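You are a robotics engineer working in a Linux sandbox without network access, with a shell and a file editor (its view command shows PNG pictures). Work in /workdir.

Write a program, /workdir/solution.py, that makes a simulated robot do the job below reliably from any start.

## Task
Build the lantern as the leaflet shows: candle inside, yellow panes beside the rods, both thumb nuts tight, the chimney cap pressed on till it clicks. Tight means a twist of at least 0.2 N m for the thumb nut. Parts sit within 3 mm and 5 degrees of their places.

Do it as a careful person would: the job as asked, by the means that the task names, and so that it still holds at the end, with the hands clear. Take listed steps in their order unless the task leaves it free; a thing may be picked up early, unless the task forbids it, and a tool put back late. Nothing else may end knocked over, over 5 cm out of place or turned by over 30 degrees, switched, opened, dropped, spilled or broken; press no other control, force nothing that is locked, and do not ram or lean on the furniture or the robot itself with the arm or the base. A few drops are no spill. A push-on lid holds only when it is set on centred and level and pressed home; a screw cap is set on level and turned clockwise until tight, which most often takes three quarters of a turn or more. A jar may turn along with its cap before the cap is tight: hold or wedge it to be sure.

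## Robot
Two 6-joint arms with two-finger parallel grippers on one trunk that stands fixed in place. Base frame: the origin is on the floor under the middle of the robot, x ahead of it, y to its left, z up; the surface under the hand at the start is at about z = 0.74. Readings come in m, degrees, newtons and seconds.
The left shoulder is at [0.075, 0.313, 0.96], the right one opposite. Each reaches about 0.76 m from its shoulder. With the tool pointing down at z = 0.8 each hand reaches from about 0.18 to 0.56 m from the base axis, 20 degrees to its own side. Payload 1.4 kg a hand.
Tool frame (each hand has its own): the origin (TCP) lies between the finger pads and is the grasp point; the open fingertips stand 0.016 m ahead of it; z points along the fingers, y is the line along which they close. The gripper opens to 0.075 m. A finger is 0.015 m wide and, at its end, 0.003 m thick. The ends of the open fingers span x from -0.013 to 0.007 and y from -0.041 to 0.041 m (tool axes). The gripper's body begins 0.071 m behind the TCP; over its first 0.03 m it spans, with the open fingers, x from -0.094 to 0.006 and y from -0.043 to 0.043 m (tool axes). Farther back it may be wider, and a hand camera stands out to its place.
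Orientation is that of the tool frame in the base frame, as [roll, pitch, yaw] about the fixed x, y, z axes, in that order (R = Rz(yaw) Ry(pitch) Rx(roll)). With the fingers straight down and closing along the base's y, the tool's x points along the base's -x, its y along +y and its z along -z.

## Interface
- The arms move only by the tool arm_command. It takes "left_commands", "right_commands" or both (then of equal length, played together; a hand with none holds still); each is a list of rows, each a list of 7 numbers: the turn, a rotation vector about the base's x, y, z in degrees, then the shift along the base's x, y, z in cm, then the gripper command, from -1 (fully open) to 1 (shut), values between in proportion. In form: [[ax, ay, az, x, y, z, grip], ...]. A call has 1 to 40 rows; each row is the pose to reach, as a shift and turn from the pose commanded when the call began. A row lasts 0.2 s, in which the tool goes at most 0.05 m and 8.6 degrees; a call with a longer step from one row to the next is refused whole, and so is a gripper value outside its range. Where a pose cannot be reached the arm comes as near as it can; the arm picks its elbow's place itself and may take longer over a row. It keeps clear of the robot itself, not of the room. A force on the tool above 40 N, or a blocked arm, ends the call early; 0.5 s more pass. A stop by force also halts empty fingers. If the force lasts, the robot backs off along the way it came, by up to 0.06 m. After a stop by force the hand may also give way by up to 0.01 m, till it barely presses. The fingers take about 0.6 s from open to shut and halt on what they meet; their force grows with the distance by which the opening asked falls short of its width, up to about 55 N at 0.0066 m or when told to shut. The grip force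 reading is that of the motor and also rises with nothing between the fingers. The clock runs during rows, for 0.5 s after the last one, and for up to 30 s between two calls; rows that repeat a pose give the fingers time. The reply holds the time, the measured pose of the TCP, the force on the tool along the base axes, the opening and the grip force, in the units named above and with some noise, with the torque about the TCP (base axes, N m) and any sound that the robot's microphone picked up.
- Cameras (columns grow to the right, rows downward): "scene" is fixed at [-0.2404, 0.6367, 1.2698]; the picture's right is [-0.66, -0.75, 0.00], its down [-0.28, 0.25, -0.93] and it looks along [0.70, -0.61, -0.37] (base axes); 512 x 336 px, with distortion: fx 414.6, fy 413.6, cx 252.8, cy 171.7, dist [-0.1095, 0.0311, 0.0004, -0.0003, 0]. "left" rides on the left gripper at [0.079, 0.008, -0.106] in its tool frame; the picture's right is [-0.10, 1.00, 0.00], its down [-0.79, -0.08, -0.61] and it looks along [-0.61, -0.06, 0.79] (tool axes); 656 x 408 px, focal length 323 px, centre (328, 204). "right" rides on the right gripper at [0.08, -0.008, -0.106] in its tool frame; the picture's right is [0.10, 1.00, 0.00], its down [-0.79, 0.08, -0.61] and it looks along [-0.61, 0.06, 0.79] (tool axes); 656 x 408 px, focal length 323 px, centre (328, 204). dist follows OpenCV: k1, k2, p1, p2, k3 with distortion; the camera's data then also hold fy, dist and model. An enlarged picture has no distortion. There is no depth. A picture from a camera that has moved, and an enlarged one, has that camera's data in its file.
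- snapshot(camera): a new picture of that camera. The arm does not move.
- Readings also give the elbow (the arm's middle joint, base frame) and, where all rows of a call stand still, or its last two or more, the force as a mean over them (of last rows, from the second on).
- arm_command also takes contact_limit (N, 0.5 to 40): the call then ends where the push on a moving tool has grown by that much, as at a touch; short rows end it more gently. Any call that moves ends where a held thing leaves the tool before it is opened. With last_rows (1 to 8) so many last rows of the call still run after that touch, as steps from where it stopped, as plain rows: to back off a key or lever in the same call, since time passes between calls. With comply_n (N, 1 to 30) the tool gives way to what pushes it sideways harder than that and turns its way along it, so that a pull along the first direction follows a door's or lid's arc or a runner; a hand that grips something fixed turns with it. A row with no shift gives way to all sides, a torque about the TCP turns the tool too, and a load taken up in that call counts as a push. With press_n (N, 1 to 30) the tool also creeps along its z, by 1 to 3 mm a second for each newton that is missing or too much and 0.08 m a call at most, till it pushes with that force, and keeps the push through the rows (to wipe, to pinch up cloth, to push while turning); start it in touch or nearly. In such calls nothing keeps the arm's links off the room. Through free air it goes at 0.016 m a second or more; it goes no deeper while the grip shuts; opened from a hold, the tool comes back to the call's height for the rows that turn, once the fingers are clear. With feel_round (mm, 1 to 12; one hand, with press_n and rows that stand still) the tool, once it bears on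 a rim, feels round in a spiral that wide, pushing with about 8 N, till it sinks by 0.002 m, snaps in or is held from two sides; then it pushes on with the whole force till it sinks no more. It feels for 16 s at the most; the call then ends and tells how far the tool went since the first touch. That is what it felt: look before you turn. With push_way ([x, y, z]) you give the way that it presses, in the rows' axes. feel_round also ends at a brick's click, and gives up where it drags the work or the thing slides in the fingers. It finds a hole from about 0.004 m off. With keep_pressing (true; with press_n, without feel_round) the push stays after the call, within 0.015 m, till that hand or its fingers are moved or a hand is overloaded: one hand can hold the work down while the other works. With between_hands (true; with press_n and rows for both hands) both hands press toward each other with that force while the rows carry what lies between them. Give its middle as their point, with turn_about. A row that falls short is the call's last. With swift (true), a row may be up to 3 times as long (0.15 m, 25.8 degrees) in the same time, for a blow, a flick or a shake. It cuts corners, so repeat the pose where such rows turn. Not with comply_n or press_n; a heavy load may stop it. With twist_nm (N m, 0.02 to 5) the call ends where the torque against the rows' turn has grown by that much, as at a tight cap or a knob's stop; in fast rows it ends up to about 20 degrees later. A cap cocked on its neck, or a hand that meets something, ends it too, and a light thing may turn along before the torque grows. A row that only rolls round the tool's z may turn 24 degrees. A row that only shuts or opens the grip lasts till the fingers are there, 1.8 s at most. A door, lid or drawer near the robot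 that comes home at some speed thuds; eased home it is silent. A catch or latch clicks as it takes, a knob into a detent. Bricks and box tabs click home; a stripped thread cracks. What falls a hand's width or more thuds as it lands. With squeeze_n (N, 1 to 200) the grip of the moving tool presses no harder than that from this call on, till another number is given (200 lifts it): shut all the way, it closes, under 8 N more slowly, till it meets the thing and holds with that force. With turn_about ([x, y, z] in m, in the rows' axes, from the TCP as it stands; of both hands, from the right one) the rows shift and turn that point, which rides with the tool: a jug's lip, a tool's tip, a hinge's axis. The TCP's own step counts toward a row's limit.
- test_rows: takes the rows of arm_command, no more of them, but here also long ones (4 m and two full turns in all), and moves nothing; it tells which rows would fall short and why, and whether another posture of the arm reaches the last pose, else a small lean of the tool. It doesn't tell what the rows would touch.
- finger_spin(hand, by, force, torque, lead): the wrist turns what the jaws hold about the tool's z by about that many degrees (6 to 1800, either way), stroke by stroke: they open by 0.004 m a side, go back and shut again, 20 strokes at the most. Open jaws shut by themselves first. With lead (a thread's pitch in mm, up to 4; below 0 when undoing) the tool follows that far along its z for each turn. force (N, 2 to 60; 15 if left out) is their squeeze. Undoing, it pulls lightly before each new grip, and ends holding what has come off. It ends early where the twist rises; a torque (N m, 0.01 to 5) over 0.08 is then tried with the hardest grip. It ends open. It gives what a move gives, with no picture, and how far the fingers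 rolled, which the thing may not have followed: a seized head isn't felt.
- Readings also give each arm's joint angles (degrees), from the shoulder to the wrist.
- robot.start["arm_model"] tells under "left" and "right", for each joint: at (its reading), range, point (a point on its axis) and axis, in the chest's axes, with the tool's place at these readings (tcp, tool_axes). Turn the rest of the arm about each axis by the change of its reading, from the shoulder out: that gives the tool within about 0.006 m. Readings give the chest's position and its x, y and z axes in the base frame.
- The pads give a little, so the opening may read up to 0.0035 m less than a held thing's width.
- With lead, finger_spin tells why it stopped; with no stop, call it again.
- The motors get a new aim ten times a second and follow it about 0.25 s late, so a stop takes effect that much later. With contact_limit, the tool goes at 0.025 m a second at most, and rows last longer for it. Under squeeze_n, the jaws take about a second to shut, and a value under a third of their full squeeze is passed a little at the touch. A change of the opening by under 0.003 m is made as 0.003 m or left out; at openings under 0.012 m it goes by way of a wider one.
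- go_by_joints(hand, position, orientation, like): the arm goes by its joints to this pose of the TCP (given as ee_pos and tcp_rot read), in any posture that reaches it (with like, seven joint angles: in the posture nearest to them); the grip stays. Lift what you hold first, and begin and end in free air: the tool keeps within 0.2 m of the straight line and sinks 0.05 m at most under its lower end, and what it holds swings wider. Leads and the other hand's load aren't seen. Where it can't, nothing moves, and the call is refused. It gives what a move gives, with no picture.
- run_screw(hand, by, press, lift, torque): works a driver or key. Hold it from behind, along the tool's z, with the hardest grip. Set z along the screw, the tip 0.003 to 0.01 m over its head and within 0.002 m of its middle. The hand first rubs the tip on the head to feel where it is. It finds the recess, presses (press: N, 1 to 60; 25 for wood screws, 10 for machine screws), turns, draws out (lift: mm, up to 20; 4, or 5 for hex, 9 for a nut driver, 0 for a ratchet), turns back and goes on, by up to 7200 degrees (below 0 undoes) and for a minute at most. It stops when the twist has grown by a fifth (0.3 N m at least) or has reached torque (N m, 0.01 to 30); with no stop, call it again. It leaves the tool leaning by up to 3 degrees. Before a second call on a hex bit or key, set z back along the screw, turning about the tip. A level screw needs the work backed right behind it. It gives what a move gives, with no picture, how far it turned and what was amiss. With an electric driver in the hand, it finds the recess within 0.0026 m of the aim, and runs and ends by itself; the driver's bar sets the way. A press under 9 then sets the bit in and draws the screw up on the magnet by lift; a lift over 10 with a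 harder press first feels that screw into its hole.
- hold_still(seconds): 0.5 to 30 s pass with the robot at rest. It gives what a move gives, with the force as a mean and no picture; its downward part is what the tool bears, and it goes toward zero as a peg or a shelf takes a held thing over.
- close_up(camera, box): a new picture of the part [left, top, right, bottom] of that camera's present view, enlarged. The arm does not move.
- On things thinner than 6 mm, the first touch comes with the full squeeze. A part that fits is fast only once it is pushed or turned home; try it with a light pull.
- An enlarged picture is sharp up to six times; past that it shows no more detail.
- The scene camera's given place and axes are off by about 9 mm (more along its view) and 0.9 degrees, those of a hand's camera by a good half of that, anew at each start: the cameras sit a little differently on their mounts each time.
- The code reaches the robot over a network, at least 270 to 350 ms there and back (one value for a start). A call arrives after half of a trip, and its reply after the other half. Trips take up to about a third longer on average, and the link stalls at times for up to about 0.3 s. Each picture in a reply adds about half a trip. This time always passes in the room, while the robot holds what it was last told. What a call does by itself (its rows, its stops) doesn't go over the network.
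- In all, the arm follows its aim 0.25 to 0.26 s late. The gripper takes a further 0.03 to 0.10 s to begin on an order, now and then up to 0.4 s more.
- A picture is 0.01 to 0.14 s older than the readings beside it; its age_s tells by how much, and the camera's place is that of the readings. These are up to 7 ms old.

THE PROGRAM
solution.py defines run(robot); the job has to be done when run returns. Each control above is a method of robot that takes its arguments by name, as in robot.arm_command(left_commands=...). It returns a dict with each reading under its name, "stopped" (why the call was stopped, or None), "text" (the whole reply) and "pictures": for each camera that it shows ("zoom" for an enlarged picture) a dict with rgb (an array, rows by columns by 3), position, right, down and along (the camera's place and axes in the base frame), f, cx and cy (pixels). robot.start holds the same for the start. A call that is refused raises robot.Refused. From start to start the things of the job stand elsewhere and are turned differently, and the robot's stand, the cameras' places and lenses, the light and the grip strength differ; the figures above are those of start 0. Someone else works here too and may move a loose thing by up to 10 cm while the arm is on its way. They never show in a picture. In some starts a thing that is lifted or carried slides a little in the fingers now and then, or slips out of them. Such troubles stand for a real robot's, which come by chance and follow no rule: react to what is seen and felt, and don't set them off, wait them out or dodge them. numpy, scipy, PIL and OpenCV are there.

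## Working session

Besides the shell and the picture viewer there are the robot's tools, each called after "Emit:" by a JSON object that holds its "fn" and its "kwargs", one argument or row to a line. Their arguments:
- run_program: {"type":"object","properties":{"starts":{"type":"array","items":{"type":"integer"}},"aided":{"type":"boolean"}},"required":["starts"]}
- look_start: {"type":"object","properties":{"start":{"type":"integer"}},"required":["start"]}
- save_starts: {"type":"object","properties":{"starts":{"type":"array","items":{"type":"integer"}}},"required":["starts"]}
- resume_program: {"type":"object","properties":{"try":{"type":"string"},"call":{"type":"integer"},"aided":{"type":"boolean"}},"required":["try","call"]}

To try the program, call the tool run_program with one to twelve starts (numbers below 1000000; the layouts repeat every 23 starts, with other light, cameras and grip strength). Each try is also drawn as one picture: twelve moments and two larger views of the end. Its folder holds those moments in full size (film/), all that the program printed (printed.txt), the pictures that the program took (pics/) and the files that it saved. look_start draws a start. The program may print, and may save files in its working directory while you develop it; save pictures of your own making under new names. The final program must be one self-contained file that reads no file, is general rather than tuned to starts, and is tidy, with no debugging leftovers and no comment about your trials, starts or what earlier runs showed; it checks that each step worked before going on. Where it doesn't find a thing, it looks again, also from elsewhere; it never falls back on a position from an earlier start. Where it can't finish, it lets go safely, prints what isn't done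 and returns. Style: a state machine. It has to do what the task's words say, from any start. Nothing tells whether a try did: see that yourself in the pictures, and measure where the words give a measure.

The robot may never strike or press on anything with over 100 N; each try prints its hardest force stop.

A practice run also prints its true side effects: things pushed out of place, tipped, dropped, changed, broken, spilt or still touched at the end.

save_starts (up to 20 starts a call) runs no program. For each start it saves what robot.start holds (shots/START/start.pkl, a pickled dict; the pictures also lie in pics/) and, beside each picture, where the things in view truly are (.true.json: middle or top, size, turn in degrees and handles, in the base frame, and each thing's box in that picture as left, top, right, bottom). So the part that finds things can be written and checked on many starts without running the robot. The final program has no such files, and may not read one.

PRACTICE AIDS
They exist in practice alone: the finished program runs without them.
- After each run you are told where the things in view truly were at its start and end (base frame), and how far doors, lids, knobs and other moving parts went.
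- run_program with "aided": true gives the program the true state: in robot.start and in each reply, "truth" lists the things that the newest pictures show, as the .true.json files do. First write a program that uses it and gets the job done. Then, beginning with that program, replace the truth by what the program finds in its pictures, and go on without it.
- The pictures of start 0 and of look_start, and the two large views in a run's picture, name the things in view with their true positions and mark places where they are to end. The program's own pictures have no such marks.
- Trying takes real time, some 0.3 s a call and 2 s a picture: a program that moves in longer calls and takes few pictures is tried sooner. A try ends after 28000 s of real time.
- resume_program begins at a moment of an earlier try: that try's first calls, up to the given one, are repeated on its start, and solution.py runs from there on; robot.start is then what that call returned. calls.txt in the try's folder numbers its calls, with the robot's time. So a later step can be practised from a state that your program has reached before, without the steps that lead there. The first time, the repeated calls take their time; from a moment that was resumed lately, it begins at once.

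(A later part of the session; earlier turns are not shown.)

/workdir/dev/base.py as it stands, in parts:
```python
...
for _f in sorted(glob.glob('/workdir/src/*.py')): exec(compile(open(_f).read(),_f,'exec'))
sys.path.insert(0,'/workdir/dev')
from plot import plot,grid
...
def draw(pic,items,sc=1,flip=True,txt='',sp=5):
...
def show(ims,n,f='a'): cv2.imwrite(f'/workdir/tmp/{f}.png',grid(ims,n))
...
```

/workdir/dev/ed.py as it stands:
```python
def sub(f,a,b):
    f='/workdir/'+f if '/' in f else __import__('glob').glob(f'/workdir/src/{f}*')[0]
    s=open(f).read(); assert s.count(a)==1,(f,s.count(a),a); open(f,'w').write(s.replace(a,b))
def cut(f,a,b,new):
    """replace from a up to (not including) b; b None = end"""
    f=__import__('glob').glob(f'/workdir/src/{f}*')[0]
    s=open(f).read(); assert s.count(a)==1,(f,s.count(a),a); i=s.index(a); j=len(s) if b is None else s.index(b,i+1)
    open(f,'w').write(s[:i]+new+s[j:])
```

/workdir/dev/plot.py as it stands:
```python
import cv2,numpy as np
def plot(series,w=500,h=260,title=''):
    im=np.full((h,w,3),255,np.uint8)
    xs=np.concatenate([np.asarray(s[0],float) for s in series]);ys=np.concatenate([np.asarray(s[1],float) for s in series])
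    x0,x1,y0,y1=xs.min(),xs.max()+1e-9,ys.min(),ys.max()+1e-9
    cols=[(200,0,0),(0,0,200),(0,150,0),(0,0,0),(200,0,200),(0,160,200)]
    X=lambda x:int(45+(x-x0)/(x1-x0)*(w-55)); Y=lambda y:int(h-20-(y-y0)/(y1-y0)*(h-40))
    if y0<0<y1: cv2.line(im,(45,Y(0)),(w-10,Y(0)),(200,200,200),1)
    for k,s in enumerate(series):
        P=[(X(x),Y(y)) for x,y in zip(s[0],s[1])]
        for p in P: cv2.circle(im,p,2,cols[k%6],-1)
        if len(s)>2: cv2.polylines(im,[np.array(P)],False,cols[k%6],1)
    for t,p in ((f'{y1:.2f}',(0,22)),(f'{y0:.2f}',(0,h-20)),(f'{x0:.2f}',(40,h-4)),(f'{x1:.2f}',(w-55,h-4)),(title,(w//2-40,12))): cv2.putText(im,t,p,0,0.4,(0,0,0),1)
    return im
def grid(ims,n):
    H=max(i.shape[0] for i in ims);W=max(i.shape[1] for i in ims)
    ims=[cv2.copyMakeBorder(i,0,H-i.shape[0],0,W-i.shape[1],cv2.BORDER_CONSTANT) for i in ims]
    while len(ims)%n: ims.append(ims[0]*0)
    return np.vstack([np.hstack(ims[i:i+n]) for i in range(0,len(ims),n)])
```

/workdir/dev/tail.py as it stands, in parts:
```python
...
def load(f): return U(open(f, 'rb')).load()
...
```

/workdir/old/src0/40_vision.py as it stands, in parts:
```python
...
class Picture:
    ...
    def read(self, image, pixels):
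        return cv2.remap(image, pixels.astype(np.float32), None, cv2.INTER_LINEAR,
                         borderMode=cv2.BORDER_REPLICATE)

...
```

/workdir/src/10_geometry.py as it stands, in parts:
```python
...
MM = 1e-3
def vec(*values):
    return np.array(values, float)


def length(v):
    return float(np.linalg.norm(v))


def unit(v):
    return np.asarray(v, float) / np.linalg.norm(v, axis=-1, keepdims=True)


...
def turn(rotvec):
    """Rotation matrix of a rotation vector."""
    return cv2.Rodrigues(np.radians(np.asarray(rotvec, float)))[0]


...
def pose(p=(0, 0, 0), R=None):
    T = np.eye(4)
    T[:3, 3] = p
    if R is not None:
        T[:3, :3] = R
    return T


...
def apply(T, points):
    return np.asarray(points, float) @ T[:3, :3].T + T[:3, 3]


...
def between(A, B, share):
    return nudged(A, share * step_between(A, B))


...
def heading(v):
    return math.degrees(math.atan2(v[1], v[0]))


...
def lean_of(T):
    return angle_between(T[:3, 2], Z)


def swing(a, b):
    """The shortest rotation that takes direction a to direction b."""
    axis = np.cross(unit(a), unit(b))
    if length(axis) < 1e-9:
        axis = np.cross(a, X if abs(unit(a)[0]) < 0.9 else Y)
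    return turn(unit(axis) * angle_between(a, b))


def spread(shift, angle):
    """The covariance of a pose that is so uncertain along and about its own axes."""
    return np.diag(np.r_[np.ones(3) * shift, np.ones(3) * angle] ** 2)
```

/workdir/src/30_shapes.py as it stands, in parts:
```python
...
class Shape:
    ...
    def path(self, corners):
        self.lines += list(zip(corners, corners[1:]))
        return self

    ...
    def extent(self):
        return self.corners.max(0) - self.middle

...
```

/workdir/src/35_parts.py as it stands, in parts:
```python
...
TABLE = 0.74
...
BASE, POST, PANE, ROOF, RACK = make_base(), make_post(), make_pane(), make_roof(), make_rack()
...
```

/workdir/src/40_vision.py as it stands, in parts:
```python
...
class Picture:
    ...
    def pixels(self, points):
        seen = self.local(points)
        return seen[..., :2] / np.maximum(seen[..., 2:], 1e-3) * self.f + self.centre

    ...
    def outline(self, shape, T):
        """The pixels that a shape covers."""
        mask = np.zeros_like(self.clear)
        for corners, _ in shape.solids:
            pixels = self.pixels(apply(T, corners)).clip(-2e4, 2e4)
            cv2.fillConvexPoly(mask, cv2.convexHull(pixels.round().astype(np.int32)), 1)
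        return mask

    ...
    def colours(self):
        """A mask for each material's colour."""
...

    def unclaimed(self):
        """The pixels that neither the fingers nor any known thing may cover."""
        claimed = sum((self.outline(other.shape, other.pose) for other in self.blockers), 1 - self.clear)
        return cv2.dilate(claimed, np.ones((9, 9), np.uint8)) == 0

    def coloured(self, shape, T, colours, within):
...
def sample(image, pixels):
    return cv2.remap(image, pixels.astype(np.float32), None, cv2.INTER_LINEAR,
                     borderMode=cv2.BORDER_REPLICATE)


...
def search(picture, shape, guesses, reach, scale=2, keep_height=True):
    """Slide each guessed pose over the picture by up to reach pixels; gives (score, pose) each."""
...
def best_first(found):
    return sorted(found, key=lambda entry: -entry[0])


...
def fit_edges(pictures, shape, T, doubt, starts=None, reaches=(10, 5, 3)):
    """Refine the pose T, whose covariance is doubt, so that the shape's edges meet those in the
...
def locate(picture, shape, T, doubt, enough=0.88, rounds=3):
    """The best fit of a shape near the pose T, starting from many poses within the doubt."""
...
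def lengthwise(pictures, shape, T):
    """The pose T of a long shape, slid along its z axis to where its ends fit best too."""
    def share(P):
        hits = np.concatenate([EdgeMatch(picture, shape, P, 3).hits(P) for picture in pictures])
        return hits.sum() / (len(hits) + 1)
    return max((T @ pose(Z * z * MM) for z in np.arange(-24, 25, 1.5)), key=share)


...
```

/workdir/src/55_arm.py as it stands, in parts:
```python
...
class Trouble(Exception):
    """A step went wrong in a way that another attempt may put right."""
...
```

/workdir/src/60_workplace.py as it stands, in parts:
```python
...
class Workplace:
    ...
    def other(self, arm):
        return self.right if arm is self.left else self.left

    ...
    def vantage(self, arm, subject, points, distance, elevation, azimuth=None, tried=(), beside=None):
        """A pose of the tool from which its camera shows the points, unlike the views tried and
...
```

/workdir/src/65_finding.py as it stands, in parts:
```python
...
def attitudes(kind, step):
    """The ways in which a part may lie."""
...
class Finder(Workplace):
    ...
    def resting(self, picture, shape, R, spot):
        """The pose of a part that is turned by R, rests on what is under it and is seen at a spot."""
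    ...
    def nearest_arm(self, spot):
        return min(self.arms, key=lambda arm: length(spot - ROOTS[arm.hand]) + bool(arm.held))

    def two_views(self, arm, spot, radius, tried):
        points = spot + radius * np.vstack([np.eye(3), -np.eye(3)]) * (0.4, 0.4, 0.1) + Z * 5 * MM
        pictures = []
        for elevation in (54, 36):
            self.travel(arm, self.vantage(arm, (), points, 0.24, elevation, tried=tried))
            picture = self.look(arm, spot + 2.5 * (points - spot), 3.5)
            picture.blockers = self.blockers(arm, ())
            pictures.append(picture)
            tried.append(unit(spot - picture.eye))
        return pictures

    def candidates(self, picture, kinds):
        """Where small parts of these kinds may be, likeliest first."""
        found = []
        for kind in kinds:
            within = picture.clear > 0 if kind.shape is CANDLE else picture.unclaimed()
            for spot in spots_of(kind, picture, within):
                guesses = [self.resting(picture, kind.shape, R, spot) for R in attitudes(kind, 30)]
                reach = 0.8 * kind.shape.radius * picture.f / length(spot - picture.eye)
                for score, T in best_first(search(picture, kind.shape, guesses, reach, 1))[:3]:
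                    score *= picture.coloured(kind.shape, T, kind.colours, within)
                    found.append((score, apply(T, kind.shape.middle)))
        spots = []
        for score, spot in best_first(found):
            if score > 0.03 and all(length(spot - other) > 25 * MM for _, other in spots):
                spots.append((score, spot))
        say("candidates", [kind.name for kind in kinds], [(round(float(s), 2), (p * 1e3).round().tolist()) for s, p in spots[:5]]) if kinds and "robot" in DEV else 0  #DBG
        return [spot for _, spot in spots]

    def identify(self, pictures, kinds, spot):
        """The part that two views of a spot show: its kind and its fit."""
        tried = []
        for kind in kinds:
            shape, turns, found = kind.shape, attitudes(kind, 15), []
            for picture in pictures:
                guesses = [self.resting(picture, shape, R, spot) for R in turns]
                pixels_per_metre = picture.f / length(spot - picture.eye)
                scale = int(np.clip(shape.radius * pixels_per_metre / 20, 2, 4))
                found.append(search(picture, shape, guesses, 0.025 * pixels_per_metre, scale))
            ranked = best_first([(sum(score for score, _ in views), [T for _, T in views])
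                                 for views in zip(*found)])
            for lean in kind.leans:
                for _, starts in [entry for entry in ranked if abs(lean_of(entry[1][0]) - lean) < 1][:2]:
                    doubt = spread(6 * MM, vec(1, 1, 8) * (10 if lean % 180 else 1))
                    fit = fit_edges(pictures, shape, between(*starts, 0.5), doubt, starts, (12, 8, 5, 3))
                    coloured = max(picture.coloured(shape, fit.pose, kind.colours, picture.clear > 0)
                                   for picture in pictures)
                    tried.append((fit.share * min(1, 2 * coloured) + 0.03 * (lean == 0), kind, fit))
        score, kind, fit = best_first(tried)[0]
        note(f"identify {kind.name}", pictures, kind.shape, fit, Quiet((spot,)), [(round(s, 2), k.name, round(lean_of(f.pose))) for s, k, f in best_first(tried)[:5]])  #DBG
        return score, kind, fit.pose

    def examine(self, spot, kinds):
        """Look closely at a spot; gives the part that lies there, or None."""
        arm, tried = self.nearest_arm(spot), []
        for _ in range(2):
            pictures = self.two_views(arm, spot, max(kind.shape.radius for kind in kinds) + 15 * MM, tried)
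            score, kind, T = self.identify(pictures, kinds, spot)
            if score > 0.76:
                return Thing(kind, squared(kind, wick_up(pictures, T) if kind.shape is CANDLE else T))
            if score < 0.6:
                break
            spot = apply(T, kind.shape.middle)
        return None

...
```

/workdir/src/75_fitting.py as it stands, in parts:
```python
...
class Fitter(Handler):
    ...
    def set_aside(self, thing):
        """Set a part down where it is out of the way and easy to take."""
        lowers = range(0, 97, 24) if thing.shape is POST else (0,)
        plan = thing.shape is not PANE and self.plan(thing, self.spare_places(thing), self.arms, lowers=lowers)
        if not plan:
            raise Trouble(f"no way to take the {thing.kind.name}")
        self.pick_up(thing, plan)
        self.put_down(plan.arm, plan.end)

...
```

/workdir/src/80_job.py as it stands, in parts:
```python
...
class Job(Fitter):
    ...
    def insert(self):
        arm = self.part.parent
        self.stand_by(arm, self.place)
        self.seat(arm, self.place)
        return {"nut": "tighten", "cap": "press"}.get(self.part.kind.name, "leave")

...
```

```bash
cd /workdir; grep -a 'landed\|Error' runs/041_start*/trace.txt | sed 's/runs.041_start//; s/.trace.txt//' | cut -c1-330; cd dev; cat > x_.py <<'E'
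from base import *
ims=[]
for f in sorted(glob.glob('/workdir/runs/041_*/dbg/drop*.pkl')):
    ps,tr,kind=load(f)
    ims.append(draw(ps[0],[],0.5,txt=f.split('start')[1][:3]+' '+f[-5]))
show(ims,4)
E
python3 x_.py
```

```text
202:234 t541 landed 4 [('red', [0.438, 0.215, 0.818], -87.0, 31, [0.767, 0.868]), ('yel', [0.41, 0.273, 0.802], -82.0, 4, [0.75, 0.855])] [[441.9 243.3 740.3] yaw 8.6 lean 0.6]
202:251 t577 landed 4 [('red', [0.522, 0.212, 0.775], -84.0, 90, [0.77, 0.779]), ('red', [0.438, 0.215, 0.818], -88.0, 31, [0.767, 0.868]), ('yel', [0.41, 0.273, 0.802], -82.0, 4, [0.75, 0.855])] [[441.8 243.3 740.2] yaw 8.5 lean 0.6]
202:268 t613 landed 5 [('red', [0.522, 0.212, 0.775], -84.0, 90, [0.77, 0.779]), ('red', [0.439, 0.215, 0.818], -87.0, 31, [0.767, 0.868]), ('yel', [0.41, 0.273, 0.802], -82.0, 4, [0.75, 0.855]), ('yel', [0.338, 0.17, 0.764], -81.0, 116, [0.74, 0.789])] [[442.1 242.8 740.4] yaw 8.3 lean 0.3]
203:243 t580 landed 0 [('red', [0.462, 0.272, 0.802], -81.0, 4, [0.75, 0.855])] [[441.4 229.6 739.4] yaw 8.8 lean 0.8]
203:260 t616 landed 5 [('red', [0.428, 0.167, 0.775], -91.0, 90, [0.774, 0.777]), ('red', [0.462, 0.272, 0.802], -81.0, 4, [0.75, 0.855]), ('yel', [0.37, 0.262, 0.802], -81.0, 4, [0.75, 0.855])] [[441.6 229.5 739.2] yaw 8.5 lean 0.7]
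203:277 t657 landed 5 [('red', [0.428, 0.167, 0.775], -91.0, 90, [0.774, 0.777]), ('red', [0.462, 0.272, 0.802], -81.0, 4, [0.75, 0.855]), ('yel', [0.33, 0.313, 0.759], -10.0, 90, [0.74, 0.779])] [[440.6 230.8 739.7] yaw 8.6 lean 0.7]
203:294 t691 landed 1 [('red', [0.428, 0.167, 0.775], -91.0, 90, [0.774, 0.777]), ('red', [0.462, 0.272, 0.802], -81.0, 4, [0.75, 0.855]), ('yel', [0.329, 0.313, 0.759], -10.0, 90, [0.74, 0.778])] [[441.  229.7 739.3] yaw 8.6 lean 0.7]
204:214 t510 landed 5 [('red', [0.489, 0.378, 0.802], -80.0, 4, [0.75, 0.855]), ('red', [0.452, 0.314, 0.798], -80.0, 62, [0.769, 0.826]), ('yel', [0.393, 0.362, 0.802], -80.0, 4, [0.75, 0.855])] [[440.3 325.5 739.1] yaw 9.5 lean 0.4]
204:232 t552 landed 2 [('red', [0.477, 0.38, 0.774], -90.0, 91, [0.769, 0.778]), ('red', [0.458, 0.307, 0.774], -87.0, 90, [0.77, 0.778]), ('yel', [0.393, 0.362, 0.802], -80.0, 4, [0.75, 0.855])] [[440.3 326.7 738.7] yaw 9.4 lean 0.3]
204:265 t652 landed 1 [('red', [0.477, 0.38, 0.774], -90.0, 91, [0.769, 0.778]), ('red', [0.457, 0.307, 0.774], -87.0, 90, [0.77, 0.778]), ('yel', [0.392, 0.362, 0.802], -80.0, 4, [0.75, 0.855]), ('yel', [0.347, 0.352, 0.802], -80.0, 4, [0.75, 0.855])] [[440.7 323.7 739.5] yaw 9.5 lean 0.4]
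206:225 t548 landed 3 [('red', [0.516, 0.347, 0.802], -91.0, 4, [0.75, 0.855]), ('red', [0.473, 0.27, 0.775], -123.0, 88, [0.77, 0.78])] [[443.8 313.5 739.5] yaw 0.3 lean 0.3]
206:243 t586 landed 4 [('red', [0.513, 0.33, 0.818], -90.0, 30, [0.749, 0.887]), ('red', [0.473, 0.269, 0.775], -123.0, 88, [0.77, 0.78])] [[444.4 313.8 739. ] yaw 0.2 lean 0.5]
206:260 t629 landed 3 [('red', [0.513, 0.33, 0.818], -90.0, 30, [0.749, 0.887]), ('red', [0.473, 0.269, 0.775], -123.0, 88, [0.77, 0.78]), ('yel', [0.314, 0.35, 0.747], -91.0, 97, [0.74, 0.755])] [[444.6 312.8 740.2] yaw -0.2 lean 1.0]
206:277 t678 landed 4 [('red', [0.513, 0.33, 0.818], -89.0, 30, [0.749, 0.887]), ('red', [0.473, 0.269, 0.775], -123.0, 88, [0.77, 0.78]), ('yel', [0.346, 0.123, 0.754], -2.0, 76, [0.74, 0.769]), ('yel', [0.314, 0.35, 0.747], -91.0, 97, [0.74, 0.755])] [[444.6 312.8 740.1] yaw 0.0 lean 0.9]
```

View /workdir/tmp/a.png

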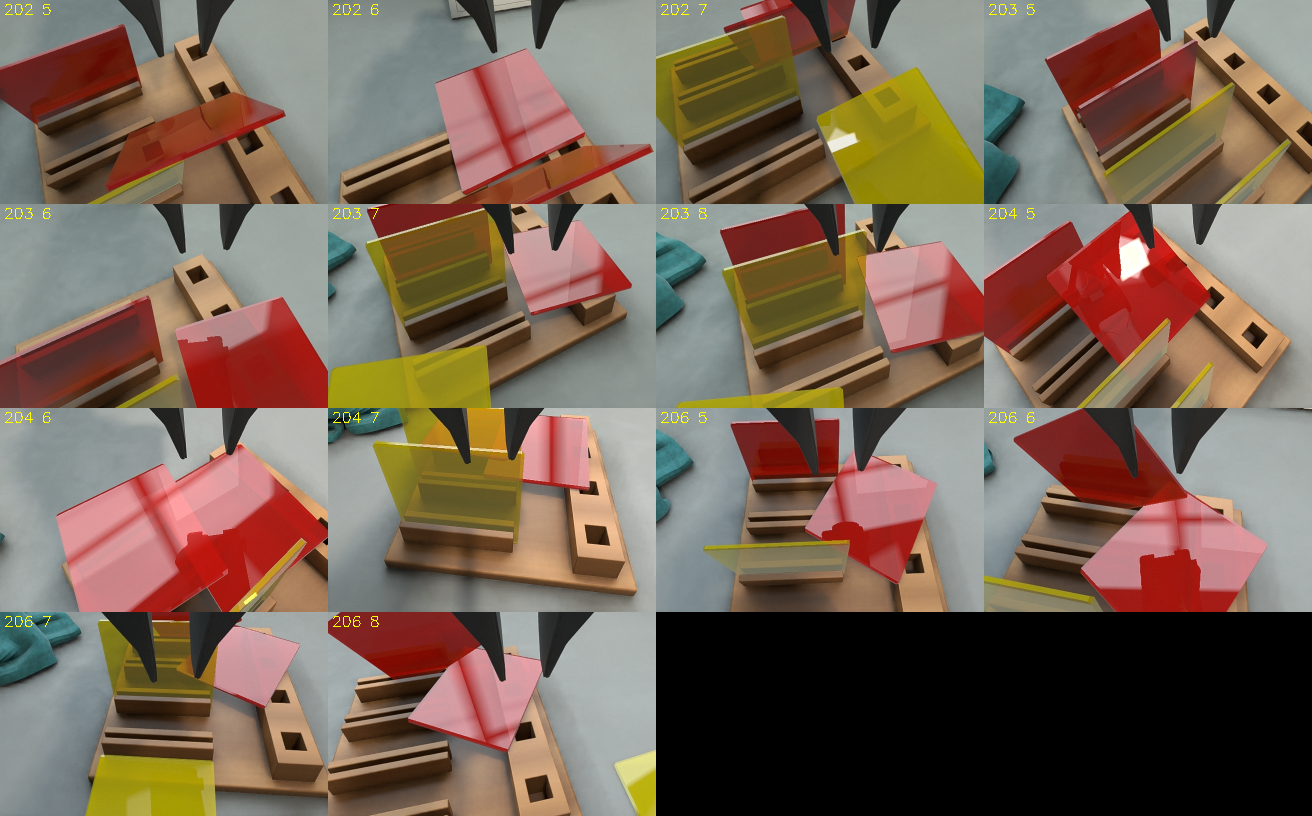

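```bash
cd /workdir; cat src/10_geometry.py | grep -A3 "^def \(swing\|unit\|toward\|spread\|turned\|between\|lean_of\|yaw_of\|flat_pose\)" | cut -c1-140 | head -60; cat >> src/40_vision.py <<'E'


def rod_axis(pictures, spot, half):
    """The middle and direction of a brass rod of this half length that lies or stands near a spot."""
    gains, chance, count = [], np.random.default_rng(0), 20000
    for picture in pictures:
        gain = np.where(picture.colours["brass"], 1, -0.5) * picture.unclaimed()
        gain = cv2.GaussianBlur(gain.astype(np.float32), (0, 0), 4 * MM * picture.f / length(spot - picture.eye))
        gains.append(np.pad(gain[1:-1, 1:-1], 1))
    rods = np.tile([spot, 0 * Z], (count, 1, 1))
    for size in np.geomspace(1, 0.01, 12):
        rods += chance.normal(size=rods.shape) * size * [[0.8 * half], [1]]
        rods[:, 1] = unit(rods[:, 1])
        rods[:, 0, 2] = np.maximum(rods[:, 0, 2], TABLE + half * np.abs(rods[:, 1, 2]))
        points, covered = rods[:, :1] + rods[:, 1:] * np.linspace(-half, half, 21)[:, None], 1
        for picture, gain in zip(pictures, gains):
            across = np.linalg.norm(np.cross(rods[:, 1], unit(spot - picture.eye)), axis=1)
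            covered = covered * (1 + across * sample(gain, picture.pixels(points)).mean(1))
        rods = rods[np.argsort(-covered)[:count // 20]].repeat(20, axis=0)
    return rods[0]
E
cd dev; cat > x_.py <<'E'
from base import *
def fit_post(pictures, spot):
    middle, way = rod_axis(pictures, spot, POST.middle[2])
    R = turn(Z * heading(way * np.sign(way[2]))) @ turn(Y * math.degrees(math.acos(abs(way[2]))))
    fits, doubt = [], spread(3 * MM, vec(1.5, 1.5, 5))
    for roll in range(0, 90, 15):
        T = pose(middle, R @ turn(Z * roll)) @ pose(-POST.middle)
        starts = [locate(picture, POST, T, doubt, 0.8).pose for picture in pictures]
        fits.append(fit_edges(pictures, POST, T, doubt, starts, (6, 4, 3)))
        if fits[-1].share>0.85: break
    best=max(fits,key=lambda f:f.share)
    return fit_edges(pictures, POST, lengthwise(pictures, POST, best.pose), doubt, reaches=(3, 3)), T, [round(f.share,2) for f in fits]
ims=[]
for f in sorted(glob.glob('/workdir/runs/040_*/dbg/*identify_post.pkl')+glob.glob('/workdir/runs/039_*/dbg/*identify_post.pkl'))[::int(sys.argv[1])]:
    label,ps,shape,fit0,more,tr=load(f); spot=more[0][0]
    for p in ps: p.blockers=[b for b in p.blockers if b.shape is not RACK]
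    t=time.time(); fit,T,sh=fit_post(ps,spot); c=apply(fit.pose,POST.middle)
    tt=min((t_ for t_ in tr if 'post' in t_['name']),key=lambda t_:length(t_['centre']-c),default=None)
    print(f.split('start')[1][:3],f[-21:-18],f'{fit0.share:.2f} -> {fit.share:.2f}',fit.count,sh,tt and ((c-tt['centre'])*1e3).round(),round(lean_of(fit.pose)),tt and tt['tilt'],((apply(T,POST.middle)-c)*1e3).round(),round(time.time()-t,1))
E
python3 x_.py 2
```

```text
def unit(v):
    return np.asarray(v, float) / np.linalg.norm(v, axis=-1, keepdims=True)


--
def flat_pose(x, y, z, yaw):
    return pose((x, y, z), turn(Z * yaw))


--
def turned(T, R, about):
    """T turned by the rotation R about a point."""
    return pose(about + R @ (T[:3, 3] - about), R @ T[:3, :3])

--
def between(A, B, share):
    return nudged(A, share * step_between(A, B))


--
def yaw_of(T):
    return heading(T[:3, 0])


def toward(azimuth, elevation=0.0):
    a, e = math.radians(azimuth), math.radians(elevation)
    return vec(math.cos(a) * math.cos(e), math.sin(a) * math.cos(e), math.sin(e))

--
def lean_of(T):
    return angle_between(T[:3, 2], Z)


def swing(a, b):
    """The shortest rotation that takes direction a to direction b."""
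    axis = np.cross(unit(a), unit(b))
    if length(axis) < 1e-9:
--
def spread(shift, angle):
    """The covariance of a pose that is so uncertain along and about its own axes."""
    return np.diag(np.r_[np.ones(3) * shift, np.ones(3) * angle] ** 2)
198 207 0.99 -> 0.93 874 [0.68, 0.99] [-15.  -1.   1.] 90 90 [27.  1. -6.] 3.2
202 123 0.77 -> 0.89 1131 [0.91] [0. 7. 1.] 90 90 [ 6. -4. -7.] 1.5
202 183 0.28 -> 0.83 790 [0.85] [ 3.  5. -0.] 90 90 [ 1.  3. -3.] 1.8
202 203 0.61 -> 0.73 935 [0.89] [ 5. 10. -4.] 91 90 [-2. -2.  2.] 1.6
202 211 0.85 -> 0.88 824 [0.87] [ 3.  5. -0.] 90 90 [ 3.  5. -5.] 1.4
203 170 0.17 -> 0.57 182 [0.61, 0.55, 0.54, 0.46, 0.45, 0.59] [ 419. -274.   -4.] 89 0 [-9.  3.  6.] 7.8
203 218 0.14 -> 0.12 838 [0.09, 0.1, 0.12, 0.13, 0.12, 0.13] [ 276. -212.  -65.] 83 0 [6. 1. 1.] 9.5
204 188 0.58 -> 0.40 460 [0.6, 0.33, 0.49, 0.38, 0.42, 0.49] [ -6. -19. -46.] 66 0 [ 4. -7. -1.] 9.0
204 198 0.41 -> 0.92 1105 [0.99] [12. -4.  1.] 90 90 [-1. -2. -3.] 1.9
204 208 0.37 -> 0.99 1057 [0.99] [11. -2.  1.] 90 90 [ 3. -1. -5.] 1.4
204 228 0.43 -> 0.99 1047 [0.99] [12. -3.  1.] 90 90 [ 4.  1. -5.] 1.6
204 238 0.43 -> 0.95 914 [1.0] [12. -3.  1.] 90 90 [ 4. -1. -8.] 1.5
204 264 0.39 -> 0.98 1086 [0.99] [12. -3.  1.] 91 90 [ 4. -1. -7.] 1.6
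204 274 0.35 -> 0.77 1158 [0.89] [12. -2.  1.] 90 90 [ 3. -4. -8.] 1.6
206 119 0.54 -> 0.51 822 [0.97] [6. 3. 1.] 90 90 [-0. -1. -5.] 1.3
206 129 0.30 -> 0.92 793 [0.92] [2. 7. 2.] 90 90 [-1.  0.  3.] 1.5
206 143 0.34 -> 0.90 1023 [0.88] [2. 7. 1.] 90 90 [-5.  2.  3.] 1.9
206 163 0.53 -> 0.90 821 [0.94] [ 4.  4. -0.] 91 90 [-2.  1.  0.] 1.3
206 173 0.22 -> 0.91 825 [0.91] [2. 7. 1.] 90 90 [-3.  1.  2.] 2.0
206 183 0.24 -> 0.55 1062 [0.91] [ 4.  7. -0.] 90 90 [12. -3. -7.] 1.7
206 207 0.60 -> 0.93 785 [0.9] [2. 4. 0.] 90 90 [ 5. -1. -5.] 1.3
206 217 0.31 -> 0.78 2 [0.36, 0.22, 0.26, 0.27, 0.44, 0.41] [-150.  -26.  -40.] 44 0 [10. -7. 14.] 10.5
206 227 0.46 -> 0.45 1016 [0.87] [2. 6. 1.] 90 90 [ 5. -1. -8.] 1.3
206 243 0.46 -> 0.24 1073 [0.83, 0.89] [12.  2.  0.] 90 90 [-10.   4.   0.] 3.3
```

```bash
cd /workdir; cat > /tmp/e.py <<'E'
import sys; sys.path.insert(0,'/workdir/dev')
from ed import *
sub('40','''    def unclaimed(self):
        """The pixels that neither the fingers nor any known thing may cover."""
        claimed = sum((self.outline(other.shape, other.pose) for other in self.blockers), 1 - self.clear)
        return cv2.dilate(claimed, np.ones((9, 9), np.uint8)) == 0
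''','''    def unclaimed(self, but=None):
        """The pixels that neither the fingers nor any known thing, but for one shape, may cover."""
        outlines = (self.outline(other.shape, other.pose) for other in self.blockers if other.shape is not but)
        return cv2.dilate(sum(outlines, 1 - self.clear), np.ones((9, 9), np.uint8)) == 0
''')
cut('40','def rod_axis(','    return rods[0]\n','''def post_axis(pictures, spot):
    """The middle and direction with which a post near a spot covers the most unclaimed brass."""
    gains, chance, half = [], np.random.default_rng(0), POST.extent[2]
    for picture in pictures:
        gain = np.where(picture.colours["brass"], 1, -0.5) * picture.unclaimed(RACK)
        gain = cv2.GaussianBlur(gain.astype(np.float32), (0, 0), 4 * MM * picture.f / length(spot - picture.eye))
        gains.append(np.pad(gain[1:-1, 1:-1], 1))
    axes = np.tile([spot, 0 * Z], (20000, 1, 1))
    for size in np.geomspace(1, 0.01, 12):
        axes += chance.normal(size=axes.shape) * size * [[0.8 * half], [1]]
        axes[:, 1] = unit(axes[:, 1])
        axes[:, 0, 2] = np.maximum(axes[:, 0, 2], TABLE + half * np.abs(axes[:, 1, 2]))
        points, covered = axes[:, :1] + axes[:, 1:] * np.linspace(-half, half, 21)[:, None], 1
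        for picture, gain in zip(pictures, gains):
            across = np.linalg.norm(np.cross(axes[:, 1], unit(spot - picture.eye)), axis=1)
            covered *= 1 + across * sample(gain, picture.pixels(points)).mean(1)
        axes = axes[np.argsort(-covered)[:len(axes) // 20]].repeat(20, axis=0)
    return axes[0]


def post_fits(pictures, spot):
    """Fits of a post that has fallen anyhow near a spot, rolled one way after the other."""
    middle, way = post_axis(pictures, spot)
    doubt = spread(4 * MM, vec(1.5, 1.5, 5))
    for roll in range(0, 90, 15):
        R = swing(Z, way * np.sign(way[2])) @ turn(Z * (heading(way) + roll))
        T = pose(middle - R @ POST.middle, R)
        starts = [lengthwise([picture], POST, locate(picture, POST, T, doubt, 0.8).pose) for picture in pictures]
        fit = fit_edges(pictures, POST, T, doubt, starts, (4, 3, 3))
        yield fit._replace(share=fit.share * min(1, fit.count / 250))
        if fit.share > 0.9:
            break
''')
s=open('/workdir/src/40_vision.py').read().replace('    return rods[0]\n',''); open('/workdir/src/40_vision.py','w').write(s)
cut('65','    def identify(self','        score, kind, fit = best_first(tried)[0]','''    def resting_fits(self, pictures, kind, spot):
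        """Fits of a squat part near a spot, two for each of the leans at which it may rest."""
        shape, turns, found = kind.shape, attitudes(kind, 15), []
        for picture in pictures:
            guesses = [self.resting(picture, shape, R, spot) for R in turns]
            pixels_per_metre = picture.f / length(spot - picture.eye)
            scale = int(np.clip(shape.radius * pixels_per_metre / 20, 2, 4))
            found.append(search(picture, shape, guesses, 0.025 * pixels_per_metre, scale))
        ranked = best_first([(sum(score for score, _ in views), [T for _, T in views]) for views in zip(*found)])
        for lean in kind.leans:
            for _, starts in [entry for entry in ranked if abs(lean_of(entry[1][0]) - lean) < 1][:2]:
                doubt = spread(6 * MM, vec(1, 1, 8) * (10 if lean % 180 else 1))
                yield fit_edges(pictures, shape, between(*starts, 0.5), doubt, starts, (12, 8, 5, 3))

    def identify(self, pictures, kinds, spot):
        """The part that two views of a spot show: a score, its kind and its pose."""
        tried = []
        for kind in kinds:
            for fit in post_fits(pictures, spot) if kind.shape is POST else self.resting_fits(pictures, kind, spot):
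                coloured = max(picture.coloured(kind.shape, fit.pose, kind.colours, picture.clear > 0)
                               for picture in pictures)
                tried.append((fit.share * min(1, 2 * coloured) + 0.03 * (lean_of(fit.pose) < 5), kind, fit))
''')
sub('65','else picture.unclaimed()','else picture.unclaimed(RACK)')
sub('65','self.vantage(arm, (), points, 0.24, elevation, tried=tried)','self.vantage(arm, (), points, max(0.24, 3 * radius), elevation, tried=tried)')
sub('65','''        arm, tried = self.nearest_arm(spot), []
        for _ in range(2):
            pictures = self.two_views(arm, spot, max(kind.shape.radius for kind in kinds) + 15 * MM, tried)
''','''        arm, tried = self.nearest_arm(spot), []
        radius = max(kind.shape.radius + (50 if kind.shape is POST else 15) * MM for kind in kinds)
        for _ in range(2):
            pictures = self.two_views(arm, spot, radius, tried)
''')
sub('75','''        if not plan:
            raise Trouble(f"no way to take the {thing.kind.name}")
''','''        if not plan:
            thing.lost = thing.parent is None
            raise Trouble(f"no way to take the {thing.kind.name}")
''')
E
python3 /tmp/e.py; sed -n '/def identify/,/def examine/p' src/65_finding.py | cut -c1-150; tail -5 src/40_vision.py; cd dev; cat > x_.py <<'E'
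from base import *
for f in sorted(glob.glob('/workdir/runs/040_*/dbg/*identify_post.pkl')+glob.glob('/workdir/runs/039_*/dbg/*identify_post.pkl')):
    label,ps,shape,fit0,more,tr=load(f); spot=more[0][0]
    t=time.time(); fits=list(post_fits(ps,spot)); fit=max(fits,key=lambda f:f.share); c=apply(fit.pose,POST.middle)
    tt=min((t_ for t_ in tr if 'post' in t_['name']),key=lambda t_:length(t_['centre']-c),default=None)
    print(f.split('start')[1][:3],f[-21:-18],f'{fit.share:.2f}',len(fits),tt and ((c-tt['centre'])*1e3).round(),round(lean_of(fit.pose)),tt and tt['tilt'],end=' | ')
E
python3 x_.py
```

```text
    def identify(self, pictures, kinds, spot):
        """The part that two views of a spot show: a score, its kind and its pose."""
        tried = []
        for kind in kinds:
            for fit in post_fits(pictures, spot) if kind.shape is POST else self.resting_fits(pictures, kind, spot):
                coloured = max(picture.coloured(kind.shape, fit.pose, kind.colours, picture.clear > 0)
                               for picture in pictures)
                tried.append((fit.share * min(1, 2 * coloured) + 0.03 * (lean_of(fit.pose) < 5), kind, fit))
        score, kind, fit = best_first(tried)[0]
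        note(f"identify {kind.name}", pictures, kind.shape, fit, Quiet((spot,)), [(round(s, 2), k.name, round(lean_of(f.pose))) for s, k, f in best_fi
        return score, kind, fit.pose

    def examine(self, spot, kinds):
        starts = [lengthwise([picture], POST, locate(picture, POST, T, doubt, 0.8).pose) for picture in pictures]
        fit = fit_edges(pictures, POST, T, doubt, starts, (4, 3, 3))
        yield fit._replace(share=fit.share * min(1, fit.count / 250))
        if fit.share > 0.9:
            break
198 207 0.96 2 [3. 3. 1.] 90 90 | 202 117 0.97 1 [2. 5. 0.] 90 90 | 202 123 0.97 1 [2. 6. 0.] 90 90 | 202 177 0.94 1 [2. 5. 1.] 90 90 | 202 183 0.88 6 [ 3.  5. -0.] 90 90 | 202 197 0.81 6 [ 3.  6. -1.] 90 90 | 202 203 0.90 5 [2. 5. 0.] 90 90 | 202 207 0.98 1 [2. 5. 0.] 90 90 | 202 211 0.88 6 [ 3.  6. -1.] 90 90 | 203 124 0.64 6 [ 24. -20.  -9.] 40 0 | 203 170 0.60 6 [ 408. -274.  -13.] 90 0 | 203 194 0.19 6 [ 228. -211.  -69.] 80 0 | 203 218 0.16 6 [ 264. -223.  -73.] 83 0 | 204 125 0.96 1 [11. -2.  1.] 1 0 | 204 188 0.58 6 [ -9. -17. -35.] 64 0 | 204 192 0.40 6 [  8. -98.  63.] 14 0 | 204 198 0.99 1 [11. -3.  1.] 90 90 | 204 202 0.98 1 [12. -3.  0.] 90 90 | 204 208 0.99 1 [12. -2.  1.] 90 90 | 204 212 0.96 1 [13. -5. -0.] 90 90 | 204 228 0.99 1 [12. -3.  0.] 90 90 | 204 232 0.99 1 [12. -1.  0.] 90 90 | 204 238 1.00 1 [12. -2.  1.] 90 90 | 204 242 0.91 1 [14. -4.  0.] 90 90 | 204 264 0.98 1 [12. -3.  0.] 91 90 | 204 268 0.95 1 [12. -2.  0.] 90 90 | 204 274 0.98 1 [12. -2.  1.] 90 90 | 204 278 0.91 1 [13. -4. -1.] 90 90 | 206 119 0.97 1 [2. 5. 1.] 90 90 | 206 123 0.91 1 [1. 5. 1.] 90 90 | 206 129 0.92 1 [2. 7. 2.] 90 90 | 206 135 0.96 1 [2. 5. 0.] 90 90 | 206 143 0.90 6 [2. 7. 2.] 90 90 | 206 151 0.89 6 [1. 5. 1.] 90 90 | 206 163 0.94 1 [2. 5. 1.] 90 90 | 206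 167 0.92 1 [2. 6. 1.] 90 90 | 206 173 0.91 1 [1. 7. 1.] 90 90 | 206 179 0.92 1 [-2.  6.  2.] 89 90 | 206 183 0.91 1 [ 5.  6. -1.] 90 90 | 206 191 0.86 6 [3. 6. 0.] 90 90 | 206 207 0.93 5 [ 2.  4. -0.] 90 90 | 206 211 0.99 1 [2. 5. 1.] 90 90 | 206 217 0.46 6 [-134.  -29.  -15.] 44 0 | 206 223 0.89 6 [2. 4. 0.] 90 90 | 206 227 0.95 1 [2. 5. 0.] 90 90 | 206 235 0.89 6 [2. 7. 1.] 90 90 | 206 243 0.90 6 [2. 5. 1.] 90 90 | 
```

```bash
cd /workdir && ls && wc -l src/* && cat dev/build.py
```

```text
dev
old
pics
r
runs
s
shots
solution.py
src
start0
t
tmp
    17 src/00_head.py
   127 src/10_geometry.py
    75 src/20_kinematics.py
   150 src/30_shapes.py
   109 src/35_parts.py
   336 src/40_vision.py
   139 src/50_calibration.py
   153 src/55_arm.py
   229 src/60_workplace.py
   301 src/65_finding.py
   198 src/70_handling.py
   313 src/75_fitting.py
   239 src/80_job.py
  2386 total
"""build.py [final] [key=value ...]: writes /workdir/solution.py"""
import glob,sys,json,re
src=''
for f in sorted(glob.glob('/workdir/src/*.py')): src+=('\n\n' if src else '')+open(f).read().rstrip('\n')+'\n'
args=dict(a.split('=',1) if '=' in a else (a,1) for a in sys.argv[1:])
if 'final' in args:
    src=''.join(l for l in src.splitlines(True) if '#DBG' not in l)
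else:
    src+=open('/workdir/dev/tail.py').read().replace("json.load(open('/workdir/dev/config.json'))",repr(args))
    src+='\n'+open('/workdir/dev/'+args.get('main','main')+'.py').read()
compile(src,'solution.py','exec'); open('/workdir/solution.py','w').write(src); print(len(src.splitlines()),'lines')
```

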